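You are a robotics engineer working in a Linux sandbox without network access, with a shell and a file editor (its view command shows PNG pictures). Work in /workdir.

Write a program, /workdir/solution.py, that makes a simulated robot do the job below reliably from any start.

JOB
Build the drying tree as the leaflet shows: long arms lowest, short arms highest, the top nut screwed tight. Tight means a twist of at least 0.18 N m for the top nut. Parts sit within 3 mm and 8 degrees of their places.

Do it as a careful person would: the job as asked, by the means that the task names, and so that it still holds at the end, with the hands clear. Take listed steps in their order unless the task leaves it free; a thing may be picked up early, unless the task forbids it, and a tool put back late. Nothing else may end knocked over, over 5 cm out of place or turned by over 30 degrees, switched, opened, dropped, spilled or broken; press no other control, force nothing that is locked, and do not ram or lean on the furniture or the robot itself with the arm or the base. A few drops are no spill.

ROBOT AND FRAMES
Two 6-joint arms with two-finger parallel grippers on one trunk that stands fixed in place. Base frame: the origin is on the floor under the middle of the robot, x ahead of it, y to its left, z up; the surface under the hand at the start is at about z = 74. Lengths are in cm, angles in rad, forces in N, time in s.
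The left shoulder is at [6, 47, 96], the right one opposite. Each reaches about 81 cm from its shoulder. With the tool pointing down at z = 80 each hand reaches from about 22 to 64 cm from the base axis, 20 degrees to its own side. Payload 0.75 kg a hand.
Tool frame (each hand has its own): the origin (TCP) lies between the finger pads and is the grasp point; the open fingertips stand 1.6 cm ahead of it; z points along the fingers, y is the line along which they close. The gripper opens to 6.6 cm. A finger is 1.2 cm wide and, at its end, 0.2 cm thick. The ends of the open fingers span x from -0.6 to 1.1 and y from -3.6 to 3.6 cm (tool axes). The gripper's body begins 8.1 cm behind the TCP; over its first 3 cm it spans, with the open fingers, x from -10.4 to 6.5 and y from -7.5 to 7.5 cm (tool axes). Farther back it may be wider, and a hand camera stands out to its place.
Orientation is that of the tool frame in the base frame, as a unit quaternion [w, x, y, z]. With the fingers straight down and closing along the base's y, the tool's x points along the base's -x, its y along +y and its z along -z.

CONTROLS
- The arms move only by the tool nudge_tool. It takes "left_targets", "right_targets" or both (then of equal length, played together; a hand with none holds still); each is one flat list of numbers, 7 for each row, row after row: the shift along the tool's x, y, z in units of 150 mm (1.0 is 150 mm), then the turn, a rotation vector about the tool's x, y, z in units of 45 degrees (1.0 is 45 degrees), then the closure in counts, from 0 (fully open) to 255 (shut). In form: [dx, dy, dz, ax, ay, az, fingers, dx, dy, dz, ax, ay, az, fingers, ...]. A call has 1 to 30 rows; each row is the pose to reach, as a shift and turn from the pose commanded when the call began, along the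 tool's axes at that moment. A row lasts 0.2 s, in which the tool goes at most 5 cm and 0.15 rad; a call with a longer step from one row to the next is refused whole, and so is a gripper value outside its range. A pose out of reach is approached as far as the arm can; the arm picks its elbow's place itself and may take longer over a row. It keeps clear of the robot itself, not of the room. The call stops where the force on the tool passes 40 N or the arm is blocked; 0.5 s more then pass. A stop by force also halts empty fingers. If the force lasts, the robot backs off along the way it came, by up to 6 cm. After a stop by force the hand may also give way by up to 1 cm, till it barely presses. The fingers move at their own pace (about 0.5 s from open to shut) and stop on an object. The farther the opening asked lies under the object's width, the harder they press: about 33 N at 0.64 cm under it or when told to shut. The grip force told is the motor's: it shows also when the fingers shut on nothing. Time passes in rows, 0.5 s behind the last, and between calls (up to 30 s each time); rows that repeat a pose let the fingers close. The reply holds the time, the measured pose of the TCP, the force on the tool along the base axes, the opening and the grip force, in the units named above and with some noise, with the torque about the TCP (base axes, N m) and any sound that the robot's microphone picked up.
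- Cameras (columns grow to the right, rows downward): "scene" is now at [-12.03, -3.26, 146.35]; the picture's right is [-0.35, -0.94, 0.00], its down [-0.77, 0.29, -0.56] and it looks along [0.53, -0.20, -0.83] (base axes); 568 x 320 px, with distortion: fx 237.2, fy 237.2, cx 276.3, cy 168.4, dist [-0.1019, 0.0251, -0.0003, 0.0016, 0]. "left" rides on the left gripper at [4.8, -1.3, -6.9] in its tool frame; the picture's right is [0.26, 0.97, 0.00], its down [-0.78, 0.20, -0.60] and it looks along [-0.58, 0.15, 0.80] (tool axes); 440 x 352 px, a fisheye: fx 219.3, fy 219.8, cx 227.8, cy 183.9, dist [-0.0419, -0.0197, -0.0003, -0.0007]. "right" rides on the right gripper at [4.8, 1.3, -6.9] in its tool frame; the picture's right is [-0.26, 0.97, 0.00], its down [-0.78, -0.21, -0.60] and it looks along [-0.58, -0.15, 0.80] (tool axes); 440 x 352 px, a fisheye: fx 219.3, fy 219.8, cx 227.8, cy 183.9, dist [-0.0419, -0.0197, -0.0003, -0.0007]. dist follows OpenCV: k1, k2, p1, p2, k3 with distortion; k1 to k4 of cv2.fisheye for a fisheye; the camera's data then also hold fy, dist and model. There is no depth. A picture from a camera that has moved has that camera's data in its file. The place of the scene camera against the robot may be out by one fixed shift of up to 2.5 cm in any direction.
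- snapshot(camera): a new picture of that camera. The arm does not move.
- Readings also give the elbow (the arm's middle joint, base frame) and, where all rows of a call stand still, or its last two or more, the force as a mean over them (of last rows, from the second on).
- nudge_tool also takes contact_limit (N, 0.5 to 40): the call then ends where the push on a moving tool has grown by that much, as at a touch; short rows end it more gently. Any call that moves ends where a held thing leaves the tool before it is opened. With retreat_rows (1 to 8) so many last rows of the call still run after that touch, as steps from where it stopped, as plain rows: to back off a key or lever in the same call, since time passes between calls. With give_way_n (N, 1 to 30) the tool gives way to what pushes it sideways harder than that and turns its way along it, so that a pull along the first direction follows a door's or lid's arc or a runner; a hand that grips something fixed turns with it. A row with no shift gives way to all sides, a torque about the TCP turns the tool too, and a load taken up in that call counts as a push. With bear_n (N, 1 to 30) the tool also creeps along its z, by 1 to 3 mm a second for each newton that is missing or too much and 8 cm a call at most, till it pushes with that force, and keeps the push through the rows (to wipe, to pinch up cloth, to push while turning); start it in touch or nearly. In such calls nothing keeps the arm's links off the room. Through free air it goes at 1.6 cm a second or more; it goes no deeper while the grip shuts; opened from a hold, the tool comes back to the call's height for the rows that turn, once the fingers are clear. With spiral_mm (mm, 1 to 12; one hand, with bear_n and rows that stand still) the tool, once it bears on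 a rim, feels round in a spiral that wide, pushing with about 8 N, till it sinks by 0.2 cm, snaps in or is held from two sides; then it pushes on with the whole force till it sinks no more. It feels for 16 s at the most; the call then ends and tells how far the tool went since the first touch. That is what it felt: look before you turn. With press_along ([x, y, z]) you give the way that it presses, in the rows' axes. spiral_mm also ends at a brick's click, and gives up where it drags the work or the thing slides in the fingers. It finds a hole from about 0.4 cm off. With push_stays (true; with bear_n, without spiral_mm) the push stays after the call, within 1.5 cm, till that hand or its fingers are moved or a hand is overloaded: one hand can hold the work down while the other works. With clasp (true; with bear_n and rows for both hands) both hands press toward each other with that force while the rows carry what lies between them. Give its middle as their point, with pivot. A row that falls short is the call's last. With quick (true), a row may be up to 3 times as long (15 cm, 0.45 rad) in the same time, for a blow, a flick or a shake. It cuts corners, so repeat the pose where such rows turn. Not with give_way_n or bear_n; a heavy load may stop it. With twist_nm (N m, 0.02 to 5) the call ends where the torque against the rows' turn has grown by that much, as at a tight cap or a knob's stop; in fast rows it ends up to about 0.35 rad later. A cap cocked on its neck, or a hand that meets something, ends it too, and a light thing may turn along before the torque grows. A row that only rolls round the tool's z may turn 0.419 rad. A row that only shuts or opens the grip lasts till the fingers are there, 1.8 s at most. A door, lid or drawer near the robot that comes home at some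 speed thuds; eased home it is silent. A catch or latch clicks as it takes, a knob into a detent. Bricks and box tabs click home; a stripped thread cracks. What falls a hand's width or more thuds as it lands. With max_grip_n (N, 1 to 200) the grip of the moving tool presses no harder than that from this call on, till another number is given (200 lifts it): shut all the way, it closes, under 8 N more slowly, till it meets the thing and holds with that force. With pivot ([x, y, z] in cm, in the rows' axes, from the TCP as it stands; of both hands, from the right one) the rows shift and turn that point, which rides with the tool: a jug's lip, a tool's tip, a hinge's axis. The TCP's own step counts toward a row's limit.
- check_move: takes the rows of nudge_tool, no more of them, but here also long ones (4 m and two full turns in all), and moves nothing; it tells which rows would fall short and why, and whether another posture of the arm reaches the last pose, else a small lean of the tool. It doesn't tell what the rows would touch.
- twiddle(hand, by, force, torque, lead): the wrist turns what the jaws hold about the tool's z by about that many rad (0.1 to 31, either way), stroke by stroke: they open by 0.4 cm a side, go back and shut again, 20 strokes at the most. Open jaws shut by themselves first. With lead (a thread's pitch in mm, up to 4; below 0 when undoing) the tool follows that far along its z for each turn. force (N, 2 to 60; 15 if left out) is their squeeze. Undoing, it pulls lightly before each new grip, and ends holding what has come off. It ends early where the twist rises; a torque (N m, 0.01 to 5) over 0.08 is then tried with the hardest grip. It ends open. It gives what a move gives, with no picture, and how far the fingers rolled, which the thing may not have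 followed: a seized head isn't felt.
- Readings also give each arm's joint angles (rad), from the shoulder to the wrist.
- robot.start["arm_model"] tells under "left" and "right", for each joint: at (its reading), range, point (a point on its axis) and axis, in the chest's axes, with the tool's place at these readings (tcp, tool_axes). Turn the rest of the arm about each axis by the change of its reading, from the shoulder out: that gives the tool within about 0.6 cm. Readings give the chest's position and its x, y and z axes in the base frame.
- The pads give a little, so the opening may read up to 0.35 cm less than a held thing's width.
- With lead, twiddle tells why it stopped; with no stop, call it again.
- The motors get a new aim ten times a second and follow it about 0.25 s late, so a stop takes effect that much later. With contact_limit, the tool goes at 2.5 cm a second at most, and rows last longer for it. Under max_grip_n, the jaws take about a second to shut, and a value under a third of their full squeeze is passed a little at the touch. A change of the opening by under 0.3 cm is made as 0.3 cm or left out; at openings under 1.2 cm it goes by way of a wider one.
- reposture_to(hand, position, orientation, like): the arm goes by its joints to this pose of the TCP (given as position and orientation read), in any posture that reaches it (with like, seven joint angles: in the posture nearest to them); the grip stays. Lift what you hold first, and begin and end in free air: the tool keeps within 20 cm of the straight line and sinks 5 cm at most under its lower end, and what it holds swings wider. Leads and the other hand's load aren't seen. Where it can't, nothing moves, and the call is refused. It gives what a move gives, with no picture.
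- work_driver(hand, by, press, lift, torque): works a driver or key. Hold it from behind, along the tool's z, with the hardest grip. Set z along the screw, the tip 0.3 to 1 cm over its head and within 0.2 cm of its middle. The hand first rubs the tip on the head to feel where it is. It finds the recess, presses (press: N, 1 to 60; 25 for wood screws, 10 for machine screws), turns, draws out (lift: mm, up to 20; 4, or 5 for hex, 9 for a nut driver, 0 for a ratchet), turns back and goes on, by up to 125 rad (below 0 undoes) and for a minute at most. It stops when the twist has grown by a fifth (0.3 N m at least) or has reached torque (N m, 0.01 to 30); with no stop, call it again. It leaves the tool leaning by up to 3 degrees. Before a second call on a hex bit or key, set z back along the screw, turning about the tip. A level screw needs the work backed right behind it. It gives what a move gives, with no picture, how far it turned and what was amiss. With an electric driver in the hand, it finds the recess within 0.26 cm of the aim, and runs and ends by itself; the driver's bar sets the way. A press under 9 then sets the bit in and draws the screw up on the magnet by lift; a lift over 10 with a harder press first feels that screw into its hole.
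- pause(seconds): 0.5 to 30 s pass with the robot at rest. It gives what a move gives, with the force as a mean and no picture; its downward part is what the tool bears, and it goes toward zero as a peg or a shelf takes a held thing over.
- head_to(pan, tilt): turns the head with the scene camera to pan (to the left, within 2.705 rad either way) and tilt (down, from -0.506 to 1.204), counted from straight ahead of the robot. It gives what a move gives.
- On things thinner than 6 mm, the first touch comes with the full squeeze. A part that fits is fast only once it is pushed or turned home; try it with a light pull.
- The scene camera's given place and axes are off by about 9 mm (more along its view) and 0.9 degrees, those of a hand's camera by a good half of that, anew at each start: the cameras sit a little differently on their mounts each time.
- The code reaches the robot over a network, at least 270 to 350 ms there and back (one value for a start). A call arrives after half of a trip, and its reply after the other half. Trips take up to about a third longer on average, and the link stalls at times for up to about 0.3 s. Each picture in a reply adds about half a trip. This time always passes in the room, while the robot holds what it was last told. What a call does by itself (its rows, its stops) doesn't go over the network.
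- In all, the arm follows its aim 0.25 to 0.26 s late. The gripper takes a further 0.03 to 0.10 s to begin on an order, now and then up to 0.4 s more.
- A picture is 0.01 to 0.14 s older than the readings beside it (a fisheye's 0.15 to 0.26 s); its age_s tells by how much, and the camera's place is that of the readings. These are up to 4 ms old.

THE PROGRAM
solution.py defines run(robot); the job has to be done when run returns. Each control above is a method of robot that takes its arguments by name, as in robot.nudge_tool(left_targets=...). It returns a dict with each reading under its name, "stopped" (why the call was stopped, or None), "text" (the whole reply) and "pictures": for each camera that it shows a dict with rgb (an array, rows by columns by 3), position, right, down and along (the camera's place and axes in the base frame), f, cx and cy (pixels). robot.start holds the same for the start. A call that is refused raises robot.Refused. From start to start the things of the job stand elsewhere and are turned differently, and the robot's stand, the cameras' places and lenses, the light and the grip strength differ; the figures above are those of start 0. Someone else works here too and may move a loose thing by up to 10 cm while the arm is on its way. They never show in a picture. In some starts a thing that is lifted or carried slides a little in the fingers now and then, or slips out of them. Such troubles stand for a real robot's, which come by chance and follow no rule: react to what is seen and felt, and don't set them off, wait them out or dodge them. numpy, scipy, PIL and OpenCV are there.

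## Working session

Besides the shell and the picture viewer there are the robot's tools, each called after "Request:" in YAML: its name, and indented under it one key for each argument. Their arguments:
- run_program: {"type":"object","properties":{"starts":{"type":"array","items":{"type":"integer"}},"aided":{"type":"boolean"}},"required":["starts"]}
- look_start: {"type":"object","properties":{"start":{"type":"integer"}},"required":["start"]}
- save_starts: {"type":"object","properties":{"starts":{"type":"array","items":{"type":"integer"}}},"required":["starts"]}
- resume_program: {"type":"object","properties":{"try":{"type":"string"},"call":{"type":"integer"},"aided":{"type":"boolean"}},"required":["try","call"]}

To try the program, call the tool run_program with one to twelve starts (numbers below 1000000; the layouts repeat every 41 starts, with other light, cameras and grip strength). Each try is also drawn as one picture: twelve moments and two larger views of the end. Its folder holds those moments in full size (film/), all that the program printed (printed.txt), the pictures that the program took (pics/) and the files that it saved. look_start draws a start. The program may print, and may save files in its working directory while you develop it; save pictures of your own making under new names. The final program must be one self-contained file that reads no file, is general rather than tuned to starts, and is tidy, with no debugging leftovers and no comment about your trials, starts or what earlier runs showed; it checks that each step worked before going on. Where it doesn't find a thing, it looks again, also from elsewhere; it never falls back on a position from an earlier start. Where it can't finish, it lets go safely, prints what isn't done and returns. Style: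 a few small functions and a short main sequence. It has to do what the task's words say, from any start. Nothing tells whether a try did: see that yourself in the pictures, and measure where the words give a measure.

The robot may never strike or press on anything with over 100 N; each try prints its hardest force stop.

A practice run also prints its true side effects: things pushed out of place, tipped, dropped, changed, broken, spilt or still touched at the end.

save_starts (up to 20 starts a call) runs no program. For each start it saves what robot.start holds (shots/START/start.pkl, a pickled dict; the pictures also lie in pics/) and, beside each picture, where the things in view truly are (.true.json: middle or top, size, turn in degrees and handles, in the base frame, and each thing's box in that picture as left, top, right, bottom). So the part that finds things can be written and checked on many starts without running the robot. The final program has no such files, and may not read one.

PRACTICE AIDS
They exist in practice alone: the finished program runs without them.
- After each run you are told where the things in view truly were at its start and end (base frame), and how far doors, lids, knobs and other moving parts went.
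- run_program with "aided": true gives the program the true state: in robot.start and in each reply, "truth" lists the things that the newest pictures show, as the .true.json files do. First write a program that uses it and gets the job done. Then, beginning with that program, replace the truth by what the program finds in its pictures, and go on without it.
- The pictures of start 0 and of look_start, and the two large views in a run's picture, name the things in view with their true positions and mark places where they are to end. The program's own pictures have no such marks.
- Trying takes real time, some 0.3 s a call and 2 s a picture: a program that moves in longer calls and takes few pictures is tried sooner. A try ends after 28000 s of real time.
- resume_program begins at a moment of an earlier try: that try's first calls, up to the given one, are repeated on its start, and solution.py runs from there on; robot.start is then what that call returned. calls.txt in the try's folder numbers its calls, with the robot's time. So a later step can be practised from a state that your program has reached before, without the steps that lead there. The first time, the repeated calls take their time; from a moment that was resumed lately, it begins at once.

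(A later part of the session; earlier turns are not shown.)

```bash
cd /workdir && cat src/p5_calibrate.py src/p6_find.py
```

```text
# ------------------------------------------------------------------ calibrating the hands

OFFSET_SPREAD = np.radians([1.5, 1.5, 1.5, 3, 3, 3])
VIEW_LEEWAY = leeway(0.15, 0.005)  # what the joints' offsets leave unexplained


def palette(views):
    """The table's colour in some pictures, and how vivid the wood on it looks."""
    spots = layer(TABLE, np.mgrid[26:62, -55:55].reshape(2, -1).T)
    seen = np.vstack([pick_out(v.rgb, v.project(spots))[pick_out(v.clear, v.project(spots)) > 0.99] for v in views])
    white = np.median(seen[seen.mean(1) > 0.5 * np.percentile(seen.mean(1), 80)], axis=0)
    red, green, blue = np.log((seen + 8) / (white + 8)).T
    wood = (red - blue > 0.3) & (red > green) & (red > -0.3)
    return white, np.median(np.r_[(red - blue)[wood] / 0.6, 1])


def true_mount(views):
    """Where the camera sits on its gripper, from the dark outlines that the fingers leave in every picture."""
    view = views[0]
    shade = np.percentile([v.rgb.mean(2) for v in views], 70, axis=0)
    patches, _ = ndimage.label(ndimage.binary_opening(shade > 0.55 * view.hand.white.mean(), iterations=2))
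    room = ndimage.binary_fill_holes(patches == np.bincount(patches[patches > 0]).argmax())
    depth = np.where(room, ndimage.distance_transform_edt(room) - 0.5, 0.5 - ndimage.distance_transform_edt(~room))
    tips = np.vstack([outline[14:46] for outline in view.fingers()])

    def misses(x):
        pixels = view.project(tips, view.hand.stated_mount @ unscrew(x))
        return np.r_[ndimage.map_coordinates(depth, pixels.T[::-1], order=1, mode="nearest"), x[3:] * 120]

    x = least_squares(misses, np.zeros(6), loss="soft_l1", f_scale=3).x
    return view.hand.stated_mount @ unscrew(least_squares(misses, x, loss="soft_l1", f_scale=0.5).x)


def landmarks(view):
    """The round parts that a picture shows whole: kind, and middle in the camera's frame."""
    for kind, size in (("foot", 16), ("dish", 14.2), ("hub", 6)):
        mask = cv2.morphologyEx(np.uint8((view.colours[SHAPES[kind].colour] > 127) * view.clear), cv2.MORPH_OPEN, np.ones((3, 3)))
        for outline in cv2.findContours(mask, cv2.RETR_EXTERNAL, cv2.CHAIN_APPROX_NONE)[0]:
            whole = pick_out(cv2.erode(view.clear, np.ones((3, 3))), outline[:, 0]).mean() > 0.9
            flat = np.float32(view.onto(outline[:, 0].astype(float), TABLE + 1)[:, :2])
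            middle, sides, _ = cv2.minAreaRect(flat)
            if (whole and len(outline) > 40 and 0.8 * size < min(sides) < 1.25 * size and max(sides) < 1.7 * size
                    and cv2.contourArea(flat) > 0.65 * np.prod(sides) and length(np.r_[middle] - view.eye[:2]) < 42):
                yield kind, carry(inverse(view.T), [*middle, TABLE + 1])


def rough_offsets(hands, views):
    """Finds the joints' offsets with which all pictures put the landmarks in the same places."""
    sightings = [(view, *landmark) for view in views for landmark in landmarks(view)]

    def places(x):
        for hand, offset in zip(hands, x.reshape(2, 6) * OFFSET_SPREAD):
            hand.offset = offset
        for view in views:
            view.place()
        rays = np.array([view.T[:3, :3] @ point for view, _, point in sightings])
        return np.array([view.eye + ray * (TABLE + 1 - view.eye[2]) / ray[2] for (view, *_), ray in zip(sightings, rays)])

    if len(sightings) < 8:
        raise Trouble("too few parts are in view to calibrate the cameras")
    kinds, x = np.array([kind for _, kind, _ in sightings]), np.zeros(12)
    for gate in (5, 3, 1.5):
        near = cdist(places(x), places(x)) < np.where(kinds == "hub", gate, 3 * gate)
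        first, second = np.nonzero(np.triu(near & (kinds == kinds[:, None]), 1))
        x = least_squares(lambda x: np.r_[(lambda p: p[first] - p[second])(places(x)).ravel(), 0.3 * x], x,
                          loss="cauchy", f_scale=gate / 4).x
    places(x)


def calibrate(hands, parts, views, doubt, others=()):
    """Fits all parts and views at once, the views tied together by their hand's offsets, and corrects those."""
    effect = np.zeros((len(views), 6, 2, 6))
    for k, view in enumerate(views):
        view.place()
        effect[k, :, hands.index(view.hand)] = jacobian(view.hand.side, view.read + view.hand.offset, view.hand.mount)
    effect, spread = effect.reshape(-1, 12), np.diag(np.tile(OFFSET_SPREAD * doubt, 2) ** 2)
    together = effect @ spread @ effect.T + block_diag(*[VIEW_LEEWAY] * len(views))
    moved = fit(parts, views, [resting_leeway(part) for part in parts], [together], [*parts, *others])
    for hand, change in zip(hands, (spread @ effect.T @ np.linalg.solve(together, moved)).reshape(2, 6)):
        hand.offset = hand.offset + change


def resting_leeway(part):
    """Whatever lies on the table itself is level and at a known height."""
    corners = carry(part.T, part.shape.points)
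    if abs(corners[:, 2].min() - TABLE) < 0.15 and abs(part.T[2, :3]).max() > 0.9995:
        return leeway((1, 1, 0.01), (0.002, 0.002, 0.2))
    return leeway(0.5, 0.1)


# ------------------------------------------------------------------ finding the parts on the table

CELL, CORNER = 0.4, np.array([16.0, -78.0])
SPOTS = np.moveaxis(np.indices((190, 391)), 0, -1) * CELL + CORNER


def votes(views, known, heights, test):
    """For each spot at each height, the share of the pictures in which it passes a test."""
    yes, asked = np.zeros((2, len(heights), *SPOTS.shape[:2]))
    for view in views:
        mask, near = view.without(known).clear * (view.colours["black"] < 127), length(SPOTS - view.eye[:2]) < 42
        for k, height in enumerate(heights):
            spots = layer(TABLE + height, SPOTS[near])
            pixels = view.project(spots)
            weight = pick_out(mask, pixels) * np.minimum(1, (30 / length(spots - view.eye)) ** 2)
            seen, passed = weight > 0, np.zeros(len(spots))
            passed[seen] = test(view, spots[seen], pixels[seen])
            yes[k][near] += weight * passed
            asked[k][near] += weight
    return yes / (asked + 0.4)


def coloured(*colours):
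    return lambda view, spots, pixels: sum(view.shows(colour, pixels) for colour in colours)


def flanked(view, spots, pixels):
    """The test for a post's axis: it is pale, with an upright edge on either side."""
    side = view.project(spots + 1.3 * unit(np.cross(UP, spots - view.eye))) - pixels
    step = [length(pick_out(view.rgb, pixels + way + 1.7 * unit(way)) - pick_out(view.rgb, pixels + way - 1.7 * unit(way)))
            for way in (side, -side)]
    return np.sqrt(ramp(step[0], 4, 22) * ramp(step[1], 4, 22)) * view.shows("pale", pixels)


def peaks(share, size, least):
    smooth = ndimage.gaussian_filter(share, size / CELL)
    top = (smooth == ndimage.maximum_filter(smooth, int(3 / CELL))) & (smooth > least)
    return SPOTS[top][np.argsort(-smooth[top])]


def bars(share, heights):
    """The straight runs, longest first, in a volume of votes: their two ends."""
    level, *cell = np.nonzero(share > 0.62)
    points, chance = np.c_[SPOTS[tuple(cell)], TABLE + heights[level]], np.random.default_rng(0)

    def run(start, way):
        along = (points - start) @ way
        near = np.flatnonzero(length(points - start - along[:, None] * way) < 0.6)
        near = near[np.argsort(along[near])]
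        return max(np.split(near, np.flatnonzero(np.diff(along[near]) > 1.0) + 1), key=len)

    while len(points) > 30:
        pairs = points[chance.integers(len(points), size=(1500, 2))]
        pairs = pairs[abs(length(pairs[:, 1] - pairs[:, 0]) - 10) < 6][:150]
        best = max((run(a, unit(b - a)) for a, b in pairs), key=len, default=[])
        if len(best) < 30:
            return
        for _ in range(2):
            middle = points[best].mean(0)
            way = np.linalg.svd(points[best] - middle, full_matrices=False)[2][0]
            best = run(middle, way)
        along = (points - middle) @ way
        first, last = along[best].min(), along[best].max()
        yield middle + first * way, middle + last * way
        points = points[length(points - middle - along.clip(first, last)[:, None] * way) > 1.1]


def best_views(place, views, count):
    seen = [view for view in views if pick_out(view.clear, view.project(place + UP * [[0], [1], [-1]])).any()]
    return sorted(seen, key=lambda view: length(view.eye - place))[:count]


@cache
def core_of(kind):
    """Points along the middle of an arm's bar, peg and tip."""
    long = SHAPES[kind].high[0, 0]
    return np.array([(x, 0, 0.6) for x in np.arange(-0.3, long - 0.2, 0.3)] + [(0, 0, -z) for z in np.arange(0.3, 1.6, 0.15)]
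                    + [(long - 0.46, 0, z) for z in (1.45, 1.6, 1.75)])


def filled(arms, views):
    """For each arm, how much of its core is wood in the pictures; seeing the table there, or being under it, counts against it."""
    cores = [carry(arm.T, core_of(arm.kind)) for arm in arms]
    points = np.vstack(cores)
    wood, table = np.zeros((2, len(points)))
    for view in views:
        pixels = view.project(points)
        weight = pick_out(view.clear, pixels) * np.minimum(1, (30 / length(points - view.eye)) ** 2)
        wood += weight * view.shows("wood", pixels)
        table += weight * (view.shows("pale", pixels) + view.shows("dark", pixels) - view.shows("black", pixels)).clip(0, 1)
    score = ((wood - 3 * table) / (wood + table + 0.5)).clip(-1.5) - 2 * ramp(points[:, 2], TABLE, TABLE - 0.5)
    return np.add.reduceat(score, np.cumsum([0, *map(len, cores[:-1])]))


def arms_along(middle, way, views):
    """The likeliest ways in which an arm lies along a line."""
    side, found = unit(np.cross(UP, way)), []
    for kind, flip, roll in itertools.product(ARMS, (0, np.pi), np.arange(8) * np.pi / 4):
        T = pose(middle, np.c_[way, side, np.cross(way, side)]) @ spin(2, flip) @ spin(0, roll)
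        arms = [Part(kind, T @ pose((slide - SHAPES[kind].middle[0], 0, -0.6))) for slide in np.arange(-11, 12) * 0.3]
        if arms[11].skin[:, 2].min() > TABLE - 0.9:
            found.append(max(zip(filled(arms, views), arms), key=lambda pair: pair[0]))
    return [arm for _, arm in sorted(found, key=lambda pair: -pair[0])]


def likeliest(guesses, views, known):
    """Fits each guess; gives the one that the pictures bear out best, if they do."""
    def merit(guess, reaches, view_leeway):
        its_views = [copy(view) for view in views]
        fit([guess], its_views, [resting_leeway(guess)], view_leeway, known, reaches)
        good, seen = support(guess, its_views, known)
        wood = filled([guess], its_views)[0] if "arm" in guess.kind else 0
        guess.share = good / max(seen, 150) * ("arm" not in guess.kind or wood > 0.72 * len(core_of(guess.kind)))
        return good - 0.45 * seen + 25 * wood

    if guesses:
        views = best_views(guesses[0].middle, views, 8)
        guesses = sorted(guesses, key=lambda guess: -merit(guess, (6, 3), []))[:3]
        best = max(guesses, key=lambda guess: merit(guess, (3, 2, 1.5), [VIEW_LEEWAY / 3] * len(views)))
        if best.share > 0.45 and Bulk(known).distance(carry(best.T, best.shape.inner)).min() > -0.1:
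            return best


def upright_parts(kinds, views, known, free):
    """The parts of these kinds, all of one colour, that stand on a free part of the table, the surest first."""
    shape, found = SHAPES[kinds[0]], []
    if "post" in kinds[0]:
        seeds = peaks(free * votes(views, known, (1.5, 4, 6.5), flanked).mean(0), 0.2, 0.3)[:10]
    else:
        seeds = peaks(free * votes(views, known, [shape.high[0, -1] / 2], coloured(shape.colour))[0], 0.55 * shape.high[0, 0], 0.35)[:8]
    for seed in seeds:
        guesses = [Part(kind, pose((*seed, TABLE), yaw * UP)) for kind in kinds for yaw in np.arange(max(shape.turns, 1)) * np.pi / 8]
        found += filter(None, [likeliest(guesses, views, known + found)])
    return sorted(found, key=lambda part: -part.share)


def lying_arms(views, known):
    """The arms along the runs of wood in the pictures; once a bar is fitted, its peg and tip are sought anew."""
    heights = np.arange(0.3, 5.4, 0.5)
    for first, last in bars(votes(views, known, heights, coloured("wood")), heights):
        near = [copy(view) for view in best_views((first + last) / 2, views, 9)]
        for arm in arms_along((first + last) / 2, unit(last - first), near)[:1]:
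            fit([arm], near, [leeway(0.5, 0.1)], [VIEW_LEEWAY / 3] * len(near), known, (7, 4, 2.5))
            for count in (5, 3):
                arm = arm and likeliest(arms_along(carry(arm.T, (arm.shape.middle[0], 0, 0.6)), arm.T[:3, 0], near)[:count], views, known)
            yield from filter(None, [arm])


def missing(parts):
    return Counter(ORDER) - Counter(part.kind for part in parts)


def find_parts(views, known, free=True, groups=("foot", "dish", "hub", "nut", "post", "arm", "arm")):
    """Adds to the known parts those of the missing ones that the pictures show."""
    for group in groups:
        kinds = [kind for kind in SHAPES if group in kind]
        if set(kinds) & set(missing(known)):
            for part in lying_arms(views, known) if group == "arm" else upright_parts(kinds, views, known, free):
                if part.kind in missing(known):
                    known.append(part)
                if not set(kinds) & set(missing(known)):
                    break


def obstacles(views, parts):
    """The racks, and the tall things at the back of the table, each as its top and a map of the distance to it."""
    def patches(colour, height, size, region):
        share = ndimage.gaussian_filter(votes(views, parts, [height], coloured(colour))[0], size / 20)
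        return ndimage.binary_opening((share > 0.58) & region, np.ones((size, size)))

    x, y = np.moveaxis(SPOTS, -1, 0)
    rails, racks = patches("rack", 1.4, 2, (20 < x) & (x < 60) & (abs(y) < 64)), np.zeros(x.shape, np.uint8)
    groups, count = ndimage.label(ndimage.binary_dilation(rails, np.ones((27, 7))))
    for group in range(1, count + 1):
        cv2.fillConvexPoly(racks, cv2.convexHull(np.argwhere(rails & (groups == group))[:, ::-1]), 1)
    tall = patches("foreign", 0, 9, x > 60) | patches("mesh", 0, 23, x > 58) | (x > 84)
    return [(TABLE + top, CELL * ndimage.distance_transform_edt(cells == 0)) for top, cells in ((2.0, racks), (30, tall))]


def unexplained(views, known):
    """Spots at and near which the pictures show wood or green plastic that is no known part."""
    share = ndimage.maximum_filter(votes(views, known, (0.8, 2.4), coloured("wood", "green")).max(0), int(4 / CELL))
    spots = SPOTS[::5, ::5][share[::5, ::5] > 0.6]
    return layer(TABLE + 2, spots[(20 < spots[:, 0]) & (abs(spots[:, 1]) < 66)])
```

```bash
cd /workdir && cat src/p7_scene.py src/p8a_grips.py
```

```text
# ------------------------------------------------------------------ keeping clear of things

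PLATE_EDGE, PLATE_TOP = 19.0, 83.5  # the plate that carries the arms
NOTHING = np.zeros((0, 4))
BLANKET = (TABLE + 13, np.zeros(SPOTS.shape[:2]))  # covers parts whose place is not known
HIGH = TABLE + 18  # the tool passes over every loose part at this height
BASES = np.array(beads([6], (-47, 47), (86, 93), 10.5))


class Scene:
    """The hands and all that is known of the table: the parts, and other things as (top, distance map)."""

    def __init__(self, robot):
        self.robot = robot
        self.hands = [Hand(robot, "left"), Hand(robot, "right")]
        self.parts, self.tree = [], []
        self.planned = []  # the finished tree; while the foot is not at its site, also the way there
        self.tries = Counter()
        self.things = [(TABLE + 30, (66 - SPOTS[..., 0]).clip(0))]
        self.chance = np.random.default_rng(0)

    @property
    def loose(self):
        """The parts that lie about."""
        return [part for part in self.parts if part not in self.tree + [hand.held for hand in self.hands]]

    @property
    def free(self):
        """The map of the spots that are not in or next to a tall thing."""
        return self.things[-1][1] > 1.5

    @property
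    def holder(self):
        return next((hand for hand in self.hands if hand.held), None)

    def imagined(self, parts=(), without=(), things=()):
        """The scene as it would be with some more parts and things, and without some parts."""
        scene = copy(self)
        scene.parts, scene.things = [part for part in self.parts if part not in without] + [*parts], self.things + [*things]
        return scene

    def other(self, hand):
        return self.hands[hand is self.hands[0]]

    def look(self, hand):
        """A picture from a hand's camera; what the hand holds is masked out, but shows in the picture's `inside`."""
        view = View(self.robot.snapshot(camera=hand.side)["pictures"][hand.side], hand, self.other(hand).balls())
        if hand.held:
            view, inside = view.without([hand.held]), view.riding()
            view.inside = inside
        return view


class Space:
    """Where one arm may go while the other stands still, or is as given; at first as the hand is now."""

    def __init__(self, scene, hand, ignore=(), other=None):
        self.scene, self.hand = scene, hand
        self.bulk = Bulk([part for part in scene.parts if part is not hand.held and part not in ignore])
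        self.other = scene.other(hand).balls() if other is None else other
        self.width, self.load = hand.width, carry(hand.hold, hand.held.shape.skin) if hand.held else NOTHING[:, :3]

    def fitted(self, width, load=NOTHING[:, :3]):
        """The same space for a hand with its jaws at some width and some points between them."""
        space = copy(self)
        space.width, space.load = min(width, OPEN), load
        return space

    def gaps(self, balls, table=True):
        points, cell = balls[:, :3], np.clip(((balls[:, :2] - CORNER) / CELL).round().astype(int), 0, np.array(SPOTS.shape[:2]) - 1)
        gaps = [points[:, 2] - TABLE * table, self.bulk.distance(points), np.maximum(points[:, 0] - PLATE_EDGE, points[:, 2] - PLATE_TOP)]
        gaps += [np.hypot(distance[tuple(cell.T)], (points[:, 2] - top).clip(0)) for top, distance in self.scene.things]
        if len(self.other):
            gaps.append((cdist(points, self.other[:, :3]) - self.other[:, 3]).min(1))
        return np.minimum.reduce(gaps) - balls[:, 3]

    def clearance(self, q):
        """How near the arm, or its load, comes to anything; far below zero if the posture is out of reach."""
        if self.hand.room(q) < -0.03:
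            return -9.0
        balls = self.hand.balls(q, self.width)
        load = layer(0.1, carry(tool_at(self.hand.side, q), self.load))
        outer, own = np.r_[balls[:-14], load], np.r_[balls[-9:], BASES]
        itself = (cdist(outer[:, :3], own[:, :3]) - own[:, 3] - outer[:, 3:]).min()
        return min(self.gaps(np.r_[balls[:-3], load]).min(), itself)

    def advance(self, start, end, margin):
        """How far the straight way from one posture to another keeps the margin, as a share of it."""
        far, safe, done = abs(end - start) @ [70, 70, 50, 28, 38, 20] + 1e-9, 0.0, 0.0
        while safe < far:
            spare = self.clearance(start + (end - start) * done / far) - margin
            if spare < 0:
                break
            safe, done = done, min(done + max(1.5 * spare, 0.8), far)
        return safe / far

    def route(self, goal, margin):
        """Postures that lead to the goal, a long way high up; the margin is given up only where there is no other way."""
        long = length(gap(self.hand.tool, tool_at(self.hand.side, goal))[:2]) > 13
        first, last = (self.way_out(q, margin, long) for q in (self.hand.q, goal))
        for share in (1, 0.7, 0.4):
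            its_margin = min(share * margin, *(self.clearance(end[-1]) - 0.05 for end in (first, last)))
            if middle := self.search(first[-1], last[-1], its_margin):
                return first[1:] + self.shortened(middle, its_margin) + last[-2::-1]
        raise NoWay(f"no free way for the {self.hand.side} hand")

    def way_out(self, q, margin, climb):
        """From a posture that is low or near something, a straight move to one that is not."""
        tight, T = self.clearance(q), tool_at(self.hand.side, q)
        ways = (UP, unit(UP - T[:3, 2]), -T[:3, 2], *np.eye(3)[:2], *-np.eye(3)[:2])
        steps = [way * (HIGH - T[2, 3]) / way[2] for way in ways if climb and way[2] > 0.5 and T[2, 3] < HIGH - 2]
        for step in steps + [far * way for far in (2, 4, 7) for way in ways if tight < margin + 0.6 * climb]:
            end = joints_for(self.hand.side, pose(step) @ T)
            if self.clearance(end) > margin * (1 + 0.3 * climb) and self.advance(q, end, min(tight, 1) - 0.15) == 1:
                return [q, end]
        return [q]

    def search(self, start, goal, margin):
        """A free way between two postures: straight, or by two trees of random steps that grow towards each other."""
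        def grow(tree, aim):
            path = min(tree, key=lambda path: length(path[-1] - aim))
            share = self.advance(path[-1], aim, margin)
            if share == 1 or share * length(aim - path[-1]) > 0.08:
                tree.append(path + [aim if share == 1 else path[-1] + 0.8 * share * (aim - path[-1])])
                return tree[-1][-1]

        chance, side, trees, new = self.scene.chance, self.hand.side, [[[start]], [[goal]]], goal
        for turn in range(500):
            tree = trees[turn % 2]
            if new is not None and grow(tree, new) is new:
                return trees[0][-1] + trees[1][-1][-2::-1]
            place = chance.uniform((20, -65, 90), (55, 10, 125)) * MIRROR[side].diagonal()[:3]
            aims = (joints_for(side, looking(place, chance.uniform(-3, 3), *chance.normal(0, 0.6, 2))),
                    tree[chance.integers(len(tree))][-1] + chance.normal(0, (0.3, 0.3, 0.3, 0.6, 0.5, 0.8)))
            new = grow(tree, aims[chance.integers(2)])

    def shortened(self, path, margin):
        for skip in range(len(path) - 1, 1, -1):
            for k in range(len(path) - skip):
                if self.advance(path[k], path[k + skip], margin) == 1:
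                    return self.shortened(path[:k + 1] + path[k + skip:], margin)
        return path[1:]


def travel(scene, hand, goal, margin=2.0):
    for posture in Space(scene, hand).route(goal, margin):
        hand.follow([posture])


def park(scene, hand):
    """Takes a hand out to its own side."""
    mirror = MIRROR[hand.side]
    for height in (100, 108):
        q = joints_for(hand.side, mirror @ looking((32, -60, height), -0.4) @ mirror)
        if abs(q - hand.q).max() < 0.1:
            return
        if Space(scene, hand).clearance(q) > 2:
            return travel(scene, hand, q)


# ------------------------------------------------------------------ choosing where to look from

GAZE = spin(1, 0.3)  # turns the tool so that the picture's free middle points along z


def insight(view, T, spots, bulk):
    """What a picture from the camera pose T tells of each spot: a 3 x 3 information matrix."""
    sight = spots - T[:3, 3]
    seen = pick_out(view.clear, view.project(spots, T)) * ~bulk.hides(spots, T[:3, 3], 0).any(1)
    way = unit(sight)
    return (seen * np.minimum(1, (22 / length(sight)) ** 2))[:, None, None] * (np.eye(3) - way[:, None] * way[..., None])


def facing(scene, hand, spots, distances, rises=(0.7, 1.5)):
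    """Random tool poses from which the camera looks at one of the spots."""
    chance = scene.chance
    for _ in range(6000):
        gaze = looking(spots[chance.integers(len(spots))], chance.uniform(-np.pi, np.pi), np.pi / 2 - chance.uniform(*rises))
        yield gaze @ pose((0, 0, -chance.uniform(*distances))) @ spin(2, chance.normal(0, 0.5)) @ GAZE @ pose(-hand.mount[:3, 3])


def viewpoints(scene, hand, spots, count, poses, known, margin, apart):
    """Those postures for some tool poses from which the camera adds most to what known pictures tell of the spots."""
    space, choices = Space(scene, hand), []
    blank = known[0] if hand.held and known else hand.blank
    for T in poses:
        q = joints_for(hand.side, T)
        eye = T @ hand.mount
        if hand.room(q) > 0.08 and eye[0, 3] > PLATE_EDGE and space.clearance(q) > margin:
            sight = insight(blank, eye, spots, space.bulk)
            way = unit(spots - eye[:3, 3])
            along = np.einsum("sk,bk->sb", way, space.other[:, :3] - eye[:3, 3]).clip(0, length(spots - eye[:3, 3])[:, None])
            blocked = (length(eye[:3, 3] + along[..., None] * way[:, None] - space.other[:, :3]) < space.other[:, 3] + 0.5).any(1)
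            choices.append((q, sight * ~blocked[:, None, None], eye[:3, 3]))
            if len(choices) >= 120 + 30 * count:
                break
    told, chosen = sum((insight(view, view.T, spots, space.bulk) for view in known), 0.15 * np.eye(3)), []
    while choices and len(chosen) < count:
        q, sight, eye = max(choices, key=lambda choice: np.log(np.linalg.det(told + choice[1])).mean())
        told, chosen = told + sight, chosen + [q]
        choices = [choice for choice in choices if length(choice[2] - eye) > apart]
    return chosen


def look_over(scene, hand, spots, count, poses=None, known=(), margin=3.0, apart=10.0):
    """Pictures of some spots from several sides."""
    poses = poses or facing(scene, hand, spots, (24, 32))
    postures, views = viewpoints(scene, hand, spots, count, poses, known, margin, apart), []
    while postures:
        with suppress(NoWay):
            travel(scene, hand, postures.pop(np.argmin([abs(q - hand.q).max() for q in postures])), 0.7 * margin)
            views.append(scene.look(hand))
    return views


def look_round(scene, spots, count, known=()):
    """Pictures of some spots on the table, from high up; each hand takes its own side and the middle."""
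    views = []
    for hand in scene.hands:
        hand.jaws(OPEN)
        park(scene, hand)
    for hand in scene.hands:
        own = spots[carry(MIRROR[hand.side], spots)[:, 1] < 20]
        if len(own) > 0.2 * len(spots):
            views += look_over(scene.imagined(things=[BLANKET]), hand, own, count, known=[*known, *views])
            park(scene, hand)
    return views


# ------------------------------------------------------------------ keeping track of the parts

WHOLE_TABLE = layer(TABLE + 1.5, np.mgrid[22:76:4, -66:67:4].reshape(2, -1).T)


def survey(scene):
    """Calibrates the hands and finds all parts and obstacles; what is unclear is looked at again."""
    hands, parts, views = scene.hands, scene.parts, look_round(scene, WHOLE_TABLE, 13)
    for hand in hands:
        own = [view for view in views if view.hand is hand]
        hand.white, hand.vivid = palette(own)
        hand.mount = true_mount(own)
    rough_offsets(hands, views)
    find_parts(views, parts, groups=("foot", "dish", "hub"))
    calibrate(hands, parts, views, 0.5)
    for _ in range(3):
        parts[:] = [part for part in parts if "arm" not in part.kind]
        spots = unexplained(views, parts)
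        views += look_round(scene, np.r_[spots[spots[:, 0] < 68], WHOLE_TABLE[::3]], 6, views)
        calibrate(hands, parts, views, 0.2)
        scene.things = obstacles(views, parts)
        find_parts(views, parts, scene.free)
        if not missing(parts):
            break
    calibrate(hands, parts, views, 0.2)
    scene.things = obstacles(views, parts)


def look_again(scene, place=None):
    """Looks round a place, then over the whole table: forgets the loose parts that have gone and finds the missing ones."""
    near = [] if place is None else [(WHOLE_TABLE[length(WHOLE_TABLE[:, :2] - place[:2]) < 15], 5)]
    for spots, count in [*near, (WHOLE_TABLE, 13)]:
        views = look_round(scene, spots, count) if len(spots) else []
        shown = [part for part in scene.loose if views and cdist(spots, [part.middle]).min() < 10]
        if shown:
            calibrate(scene.hands, shown, views, 0.02, scene.tree)
        for part in shown:
            good, seen = support(part, best_views(part.middle, views, 6), scene.parts)
            if good < 0.4 * seen - 10:
                scene.parts.remove(part)
        find_parts(views, scene.parts, scene.free)
        if views and not missing(scene.parts):
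            break


# ------------------------------------------------------------------ ways to hold a part

PAD = np.array([0.4, 0, 1.0])  # the middle between the pads, in the tool's frame
SPARE = 1.6  # how much wider than a part the jaws open to take it

# For each round part: height of the pads, width there, directions, and whether it is fitted by this seat.
SEATS = {"foot": [(2.2, 2.6, 16, True)], "dish": [(1.3, 3.6, 16, True)], "hub": [(1.15, 5.9, 8, True)],
         "post": [(8.9, 1.2, 4, True), (2.0, 2.6, 16, False), (5.5, 2.6, 16, False)],
         "top post": [(8.7, 1.2, 4, True), (2.0, 2.6, 16, False), (5.5, 2.6, 16, False)],
         "nut": [(2.55, 3.2, 16, False), (0.9, 2.3, 16, False)]}


class Grip:
    """A part's pose in the tool's frame, its width there, and whether it can be fitted when held so."""

    def __init__(self, hold, width, fits):
        self.hold, self.width, self.fits = hold, width, fits


def seats(kind):
    """Where the pads may lie: a frame along whose y they close, the width, the tool's tilts, and if it is for fitting."""
    slight, every = np.arange(-4, 5) * 0.2, np.arange(-15, 17) * np.pi / 16
    if "arm" in kind:
        long = SHAPES[kind].high[0, 0]
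        yield pose((0.5, 0, 0.85)), 1.2, slight, True
        for along, roll, flip in itertools.product((3, 5.5, long - 6.5, long - 3.2), range(4), (0, np.pi)):
            yield pose((along, 0, 0.6)) @ spin(0, roll * np.pi / 2) @ pose((0, 0, 0.25), (0, 0, flip)), 1.2, slight, False
    for height, width, count, fits in SEATS.get(kind, ()):
        for frame in (pose((0, 0, height), (0, 0, 2 * np.pi * k / count)) for k in range(count)):
            yield frame, width, every, fits
            if kind == "hub":  # by its near end, for a longer reach
                yield frame @ pose((-0.9, 0, 0.1)), width, [-0.8, -0.95], False
            if kind == "nut" and width > 3:  # to be screwed on, its axis must be the tool's
                yield frame @ pose((-PAD[0], 0, -0.25)), width, [0], True


@cache
def grips(kind):
    found = []
    for frame, width, tilts, fits in seats(kind):
        gripper = gripper_balls(width)
        gripper = np.r_[gripper, gripper * [1, -1, 1, 1]][np.tile(gripper[:, 2] < 0, 2)]
        for tilt in tilts:
            hold = inverse(frame @ DOWN @ spin(1, tilt) @ pose(-PAD))
            if (Bulk([Part(kind, hold)]).distance(gripper[:, :3]) - gripper[:, 3]).min() > -0.15:
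                found.append(Grip(hold, width, fits and abs(tilt) < 0.81))
    return found


def backed(T, far):
    """A tool pose drawn back along its fingers."""
    return T @ pose((0, 0, -far))


def strain(space, poses, margins, room=0.0):
    """How awkward it is to be at some tool poses in turn: leaning, near a joint's limit or near things."""
    total = 0.0
    for T, margin in zip(poses, margins):
        q = joints_for(space.hand.side, T)
        if space.hand.room(q) < room or (spare := space.clearance(q) - margin) < 0:
            return np.inf
        total += 2 * max(0.25 - space.hand.room(q), 0) + 0.15 * max(1 - spare, 0)
    return total + 2 * (1 + poses[0][2, 2])


def pickings(scene, part):
    """The ways to pick a part up, easiest first: (strain, hand, grip)."""
    ways = []
    for hand in scene.hands:
        space = Space(scene, hand, [part], NOTHING)
        for grip in grips(part.kind):
            T = part.T @ inverse(grip.hold)
            if T[2, 2] < -0.5:
                poses = T, backed(T, 4.5), raised(T, 3)
                ways.append((strain(space.fitted(grip.width + SPARE), poses, (0.03, 0.7, 0.3)), hand, grip))
    return sorted((way for way in ways if way[0] < np.inf), key=lambda way: way[0])


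def placing(space, grip, hold, goals, mouth):
    """The strain of fitting a part that is held so, and the index of the goal at which it is least."""
    tools = [goal @ inverse(hold) for goal in goals]
    return min((strain(space.fitted(grip.width + 1), (T, backed(T, 3), raised(T, mouth + 1.5)), (0.05, 0.3, 0.8), 0.08), k)
               for k, T in enumerate(tools))


def room_between(hand, hold, width, taken):
    """How far a hand's gripper is from the other's, when that takes the same part with a grip."""
    own = gripper_balls(width + 1) @ MIRROR[hand.side]
    its = gripper_balls(min(taken.width + SPARE, OPEN)) @ MIRROR[hand.side] * [1, -1, 1, 1]
    return (cdist(carry(inverse(hold), own[:, :3]), carry(inverse(taken.hold), its[:, :3])) - own[:, 3:] - its[:, 3]).min()


def meeting(scene, giver, taken):
    """The giver's posture for an easy handover to a grip of the other hand, low and away from the table's edge."""
    taker, part, chance, ways = scene.other(giver), giver.held, scene.chance, []
    giving, taking = Space(scene, giver, other=NOTHING), Space(scene, taker, [part]).fitted(taken.width + SPARE)
    for _ in range(8000):
        place = chance.uniform((28, -30, 82), (58, 30, 112))
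        T = looking(place, chance.uniform(-np.pi, np.pi), *chance.normal(0, 0.4, 2))
        G = T @ taken.hold @ inverse(giver.hold)
        q = joints_for(giver.side, G)
        if T[2, 2] < -0.7 and giver.room(q) > 0.12 and taker.room(joints_for(taker.side, T)) > 0.12 and giving.clearance(q) > 3:
            taking.other = giver.balls(q)
            total = strain(taking, (T, backed(T, 4.5)), (0.6, 1.0)) + 0.03 * place[2] - 0.03 * min(giving.clearance(q), 8)
            leaving = Space(scene, giver, [part], taker.balls(joints_for(taker.side, T), taken.width)).fitted(giver.width + SPARE)
            if total < np.inf and leaving.clearance(joints_for(giver.side, backed(G, 4))) > 1:
                ways.append((total, q))
                if len(ways) >= 25:
                    break
    return min(ways, key=lambda way: way[0])[1] if ways else None
```

```bash
cd /workdir && cat src/p8b_handling.py
```

```text
# ------------------------------------------------------------------ taking and passing a part

def find_near(scene, part, views, its_leeway):
    """Corrects a part's pose by some pictures from close by."""
    guesses = [nudged(part.T, part.middle, step) for step in scene.chance.multivariate_normal(np.zeros(6), its_leeway, 12)]
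    if not refit(part, views, its_leeway, scene.parts, guesses):
        raise Lost(part, "is not where it was seen")


def take(scene, hand, part, grip, its_leeway):
    """Looks at a part from close by, closes the jaws on it and checks that they hold it."""
    if hand.closure:
        hand.jaws(OPEN, max_grip_n=200)
    travel(scene, hand, joints_for(hand.side, backed(part.T @ inverse(grip.hold), 4.5)))
    views = []
    for far in (2.4, 1.0):
        views.append(scene.look(hand))
        find_near(scene, part, views, its_leeway)
        T = part.T @ inverse(grip.hold)
        if Space(scene, hand, [part]).fitted(grip.width + SPARE).clearance(joints_for(hand.side, T)) < -0.3:
            raise NoWay(f"the {part.kind} cannot be taken as it lies now")
        hand.closure = 255 * max(1 - (grip.width + SPARE) / OPEN, 0)
        hand.glide(backed(T, far), speed=0.6)
    hand.settle(T @ pose(PAD), pose(PAD))
    hand.jaws(0)
    if abs(hand.width + 0.1 - grip.width) > 0.3:
        hand.jaws(grip.width + SPARE)
        hand.glide(backed(hand.tool, 4), speed=1)
        raise Lost(part, "was missed by the jaws")
    hand.held, hand.grip, hand.hold = part, grip, inverse(hand.tool) @ part.T


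def let_go(hand, spare=1.0):
    """Opens the jaws a little and draws back."""
    hand.held = None
    hand.relax()
    hand.jaws(hand.grip.width + spare)
    hand.glide(backed(hand.tool, 3.5), speed=0.8)


def take_from_table(scene, hand, part, grip):
    scene.tries.update([(part, hand), (part, hand, grip)])
    park(scene, scene.other(hand))
    take(scene, hand, part, grip, leeway((0.8, 0.8, 0.25), (0.02, 0.02, 0.1)))


def check_hold(scene, hand, views):
    """Measures how the part sits in the jaws."""
    part = Part(hand.held.kind, hand.hold)
    about_pads = tied([part], PAD, leeway((0.3, 0.03, 0.3), (0.012, 0.15, 0.012)))
    guesses = [nudged(part.T, PAD, np.array([x, 0, z, 0, turn, 0])) for x, z, turn in scene.chance.normal(0, (0.5, 0.5, 0.25), (25, 3))]
    seen = refit(part, [view.inside for view in views], about_pads, guesses=guesses)
    hand.hold, hand.held.T = part.T, hand.tool @ part.T
    return seen


def hand_over(scene, giver, wanted):
    """Passes the held part to the other hand, into the first of the wanted grips that can be met; tells whether it did."""
    taker, part = scene.other(giver), giver.held
    check_hold(scene, giver, [scene.look(giver)])
    for grip in [grip for grip in wanted if room_between(giver, giver.hold, giver.width, grip) > 0.8][:12]:
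        posture = meeting(scene, giver, grip)
        if posture is None:
            continue
        park(scene, taker)
        travel(scene, giver, posture)
        try:
            take(scene, taker, part, grip, leeway(0.5, 0.03))
        except (Lost, NoWay):
            check_hold(scene, giver, [scene.look(giver)])
            continue
        let_go(giver, SPARE)
        park(scene, giver)
        return True
    park(scene, taker)
    return False


# ------------------------------------------------------------------ fitting a part onto another

SEARCH = [(0, 0)] * 3 + [tuple(radius * spin(2, 2.4 * k)[:2, 0]) for k, radius in enumerate(np.linspace(0.1, 0.26, 9))]


def places_on(base, kind):
    """Where a part belongs on its base, in every way that it fits."""
    if "arm" in kind:
        return HOLES
    height = {"dish": 1.2, "hub": 7.5}.get(kind, 3.0 if base.kind == "foot" else 9.5)
    count = SHAPES[kind].turns or 12
    return [pose((0, 0, height), (0, 0, ("post" in kind) * np.pi / 4 + 2 * np.pi * k / count)) for k in range(count)]


def mouths_of(base, kind):
    """How high over its place a part meets each rim that it has to pass, the highest first."""
    tops = base.shape.high[::-1, -1] - places_on(base, kind)[0][2, 3]
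    return [1.8] if "arm" in kind else list(tops[tops > 0.5])


def stem_at(scene, seat):
    """The parts of the tree's stem that are next to a point."""
    return [part for part in scene.tree if "arm" not in part.kind and Bulk([part]).distance(seat[None]) < 2]


def line_up(scene, hand, base, place, mouth):
    """Takes the held part over its place, and measures both it and its base in pictures from three sides."""
    seat = (base.T @ place)[:3, 3]
    hover = raised(base.T @ place @ inverse(hand.hold), mouth + 1.5)
    travel(scene, hand, joints_for(hand.side, hover))
    views = [scene.look(hand)]
    check_hold(scene, hand, views)
    views[0].clear = views[0].inside.without([Part(hand.held.kind, hand.hold)]).clear
    group = stem_at(scene, seat)
    spots = np.vstack([part.skin for part in group]) + 0.15 * UP
    spots = spots[(length(spots[:, :2] - seat[:2]) < 3.5) & (spots[:, 2] > seat[2] - 0.3)]
    asides = (pose(step) @ hover for step in scene.chance.uniform((-5, -5, -1), (5, 5, 3), (600, 3)))
    views += look_over(scene, hand, spots, 2, asides, views, margin=1.1, apart=3)
    trial, others = [Part(part.kind, part.T) for part in group], [part for part in scene.parts if part not in (hand.held, *group)]
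    fit(trial, views, [tied(trial, seat, leeway((0.6, 0.6, 0.3), (0.025, 0.025, 0.05)))], [leeway(0.02, 0.002)] * len(views),
        others + trial, (12, 9, 6, 4, 2.5, 1.5, 1.5))
    good, seen = np.sum([support(part, views, others + trial) for part in trial], axis=0)
    if good < 0.4 * max(seen, 60):
        raise Lost(base, "is not where it was seen")
    moved = pose((trial[group.index(base)].T @ place)[:3, 3] - seat)
    for part in scene.tree:
        part.T = trial[group.index(part)].T if part in group else moved @ part.T
    check_hold(scene, hand, views)
    travel(scene, hand, joints_for(hand.side, raised(base.T @ place @ inverse(hand.hold), mouth + 1.2)), 0.6)


def height_over(goal, hand):
    return (inverse(goal) @ hand.tool @ hand.hold)[2, 3]


def rise(hand, mouth, aim, height):
    """Lifts the held part clear of a rim."""
    for lead in 0.013 + 0.005 * np.arange(6):
        if height_over(mouth, hand) > height:
            break
        hand.dip(aim, hand.hold, -height - 0.15, lead)


def thread(hand, mouth, depth):
    """Pecks about with the held part till it drops so deep over a rim; tells whether it did."""
    hand.glide(mouth @ pose((0, 0, 0.5)), hand.hold, speed=0.3)
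    touch = 0.0
    for aside in SEARCH:
        aim = mouth @ pose((*aside, touch))
        rise(hand, mouth, aim, touch + 0.3)
        hand.dip(aim, hand.hold, 0.65, wiggle=0.04)
        if height_over(mouth, hand) < min(touch, 0) - 0.3:
            hand.dip(mouth @ pose(screw(inverse(mouth) @ hand.tool @ hand.hold)[:3]), hand.hold, 0.45, wiggle=0.04)
            if height_over(mouth, hand) < -depth:
                return True
        touch = np.clip(height_over(mouth, hand), -0.3, 0.3)
    rise(hand, mouth, mouth, touch + 0.5)
    return False


def slide(hand, goal):
    """Lowers the held part along the goal's axis, wiggling and pushing where it sticks."""
    stalls = 0
    while stalls < 3 and (left := height_over(goal, hand)) > (0.08 if stalls == 0 else -0.3):
        aside = (inverse(goal) @ hand.tool @ hand.hold)[:2, 3] / 2
        to = goal @ pose((*aside, max(left - 0.7, -0.2 if stalls == 0 else left - 0.3)))
        aims = [joints_for(hand.side, to @ spin(2, 0.05 * way) @ inverse(hand.hold))
                for way in ((0, 1, 1, -1, -1, 0.5, -0.5, 0, 0) if stalls else (0, 0, 0))]
        lead = FRICTION * np.tanh((aims[-1] - hand.q) / 0.003) + hand.effort(-UP * (1 + 2.5 * stalls), hand.hold)
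        hand.play([(hand.q + aims[0]) / 2 + lead] + [aim + lead for aim in aims], pressing=True)
        stalls = stalls + 1 if left - height_over(goal, hand) < 0.1 else 0


def height_left(scene, hand, part, base, place):
    """How high a part that was let go sits over its place, measured against the stem in one picture."""
    views, seat = [scene.look(hand)], (base.T @ place)[:3, 3]
    group = stem_at(scene, seat)
    others = [other for other in scene.parts if other not in (part, *group)]

    def tried(height):
        trial = [Part(part.kind, base.T @ place @ pose((0, 0, height))), *(Part(other.kind, other.T) for other in group)]
        together = tied(trial, seat, leeway(0.3, 0.03))
        together[:6, :6] += tied(trial[:1], seat, leeway((0.01, 0.01, 0.5), 0.02))
        fit(trial, views, [together], [], others + trial, (9, 6, 4, 2.5, 1.5, 1.5))
        good, seen = np.transpose([support(thing, views, others + trial) for thing in trial])
        return (good - 0.35 * seen).sum(), good[0] / max(seen[0], 40), trial[0].T, inverse(trial[1 + group.index(base)].T @ place)

    _, part.share, part.T, back = max(map(tried, (0, 0.6, 1.4, 2.4)), key=lambda result: result[0])
    if part.share < 0.4:
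        raise Lost(part, "has not stayed on the tree")
    return (back @ part.T)[2, 3]


def push_home(scene, hand, base, place):
    """Slides the held part down to its place and lets go; if it is then seen to sit higher, it is taken and pushed again."""
    part = hand.held
    for _ in range(3):
        slide(hand, base.T @ place)
        let_go(hand)
        if height_left(scene, hand, part, base, place) < 0.22:
            return
        take(scene, hand, part, hand.grip, leeway(0.15, 0.02))
    raise Trouble(f"the {part.kind} does not go home")


def screw_down(scene, hand, goal):
    """Runs the nut down its thread with a light grip, stroke by stroke, and then tightens it with a firm one."""
    nut, hand.held, reach = hand.held, None, 2.3
    for _ in range(20):
        hand.jaws(0, max_grip_n=8)
        free = hand.roll(reach - hand.rolled, twist_nm=0.12)
        hand.relax()
        hand.jaws(4.3)
        hand.roll(-reach - hand.rolled)
        find_near(scene, nut, [scene.look(hand)], leeway(0.3, 0.04))
        height = (inverse(goal) @ nut.T)[2, 3]
        over = pose(nut.T[:3, 3] + (3.3 - min(height, 0)) * UP, hand.tool[:3, :3])
        for _ in range(3):
            if length(gap(hand.tool, over)[:3]) > 0.15:
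                hand.dip(over, np.eye(4), 0)
        if not free and height < 0.3 and tighten(hand):
            return let_go(hand, 1.2)
    raise Trouble("the nut does not come tight")


def tighten(hand):
    """Turns the nut in small steps till the twist is well over what counts as tight; tells whether it got there."""
    hand.jaws(0, max_grip_n=200)
    twists = [0]
    while len(twists) < 70 and min(twists[-2:]) < 0.37 and hand.width > 2.9:
        hand.roll(0.015)
        twists.append(hand.twist)
    return min(twists[-2:]) >= 0.37
```

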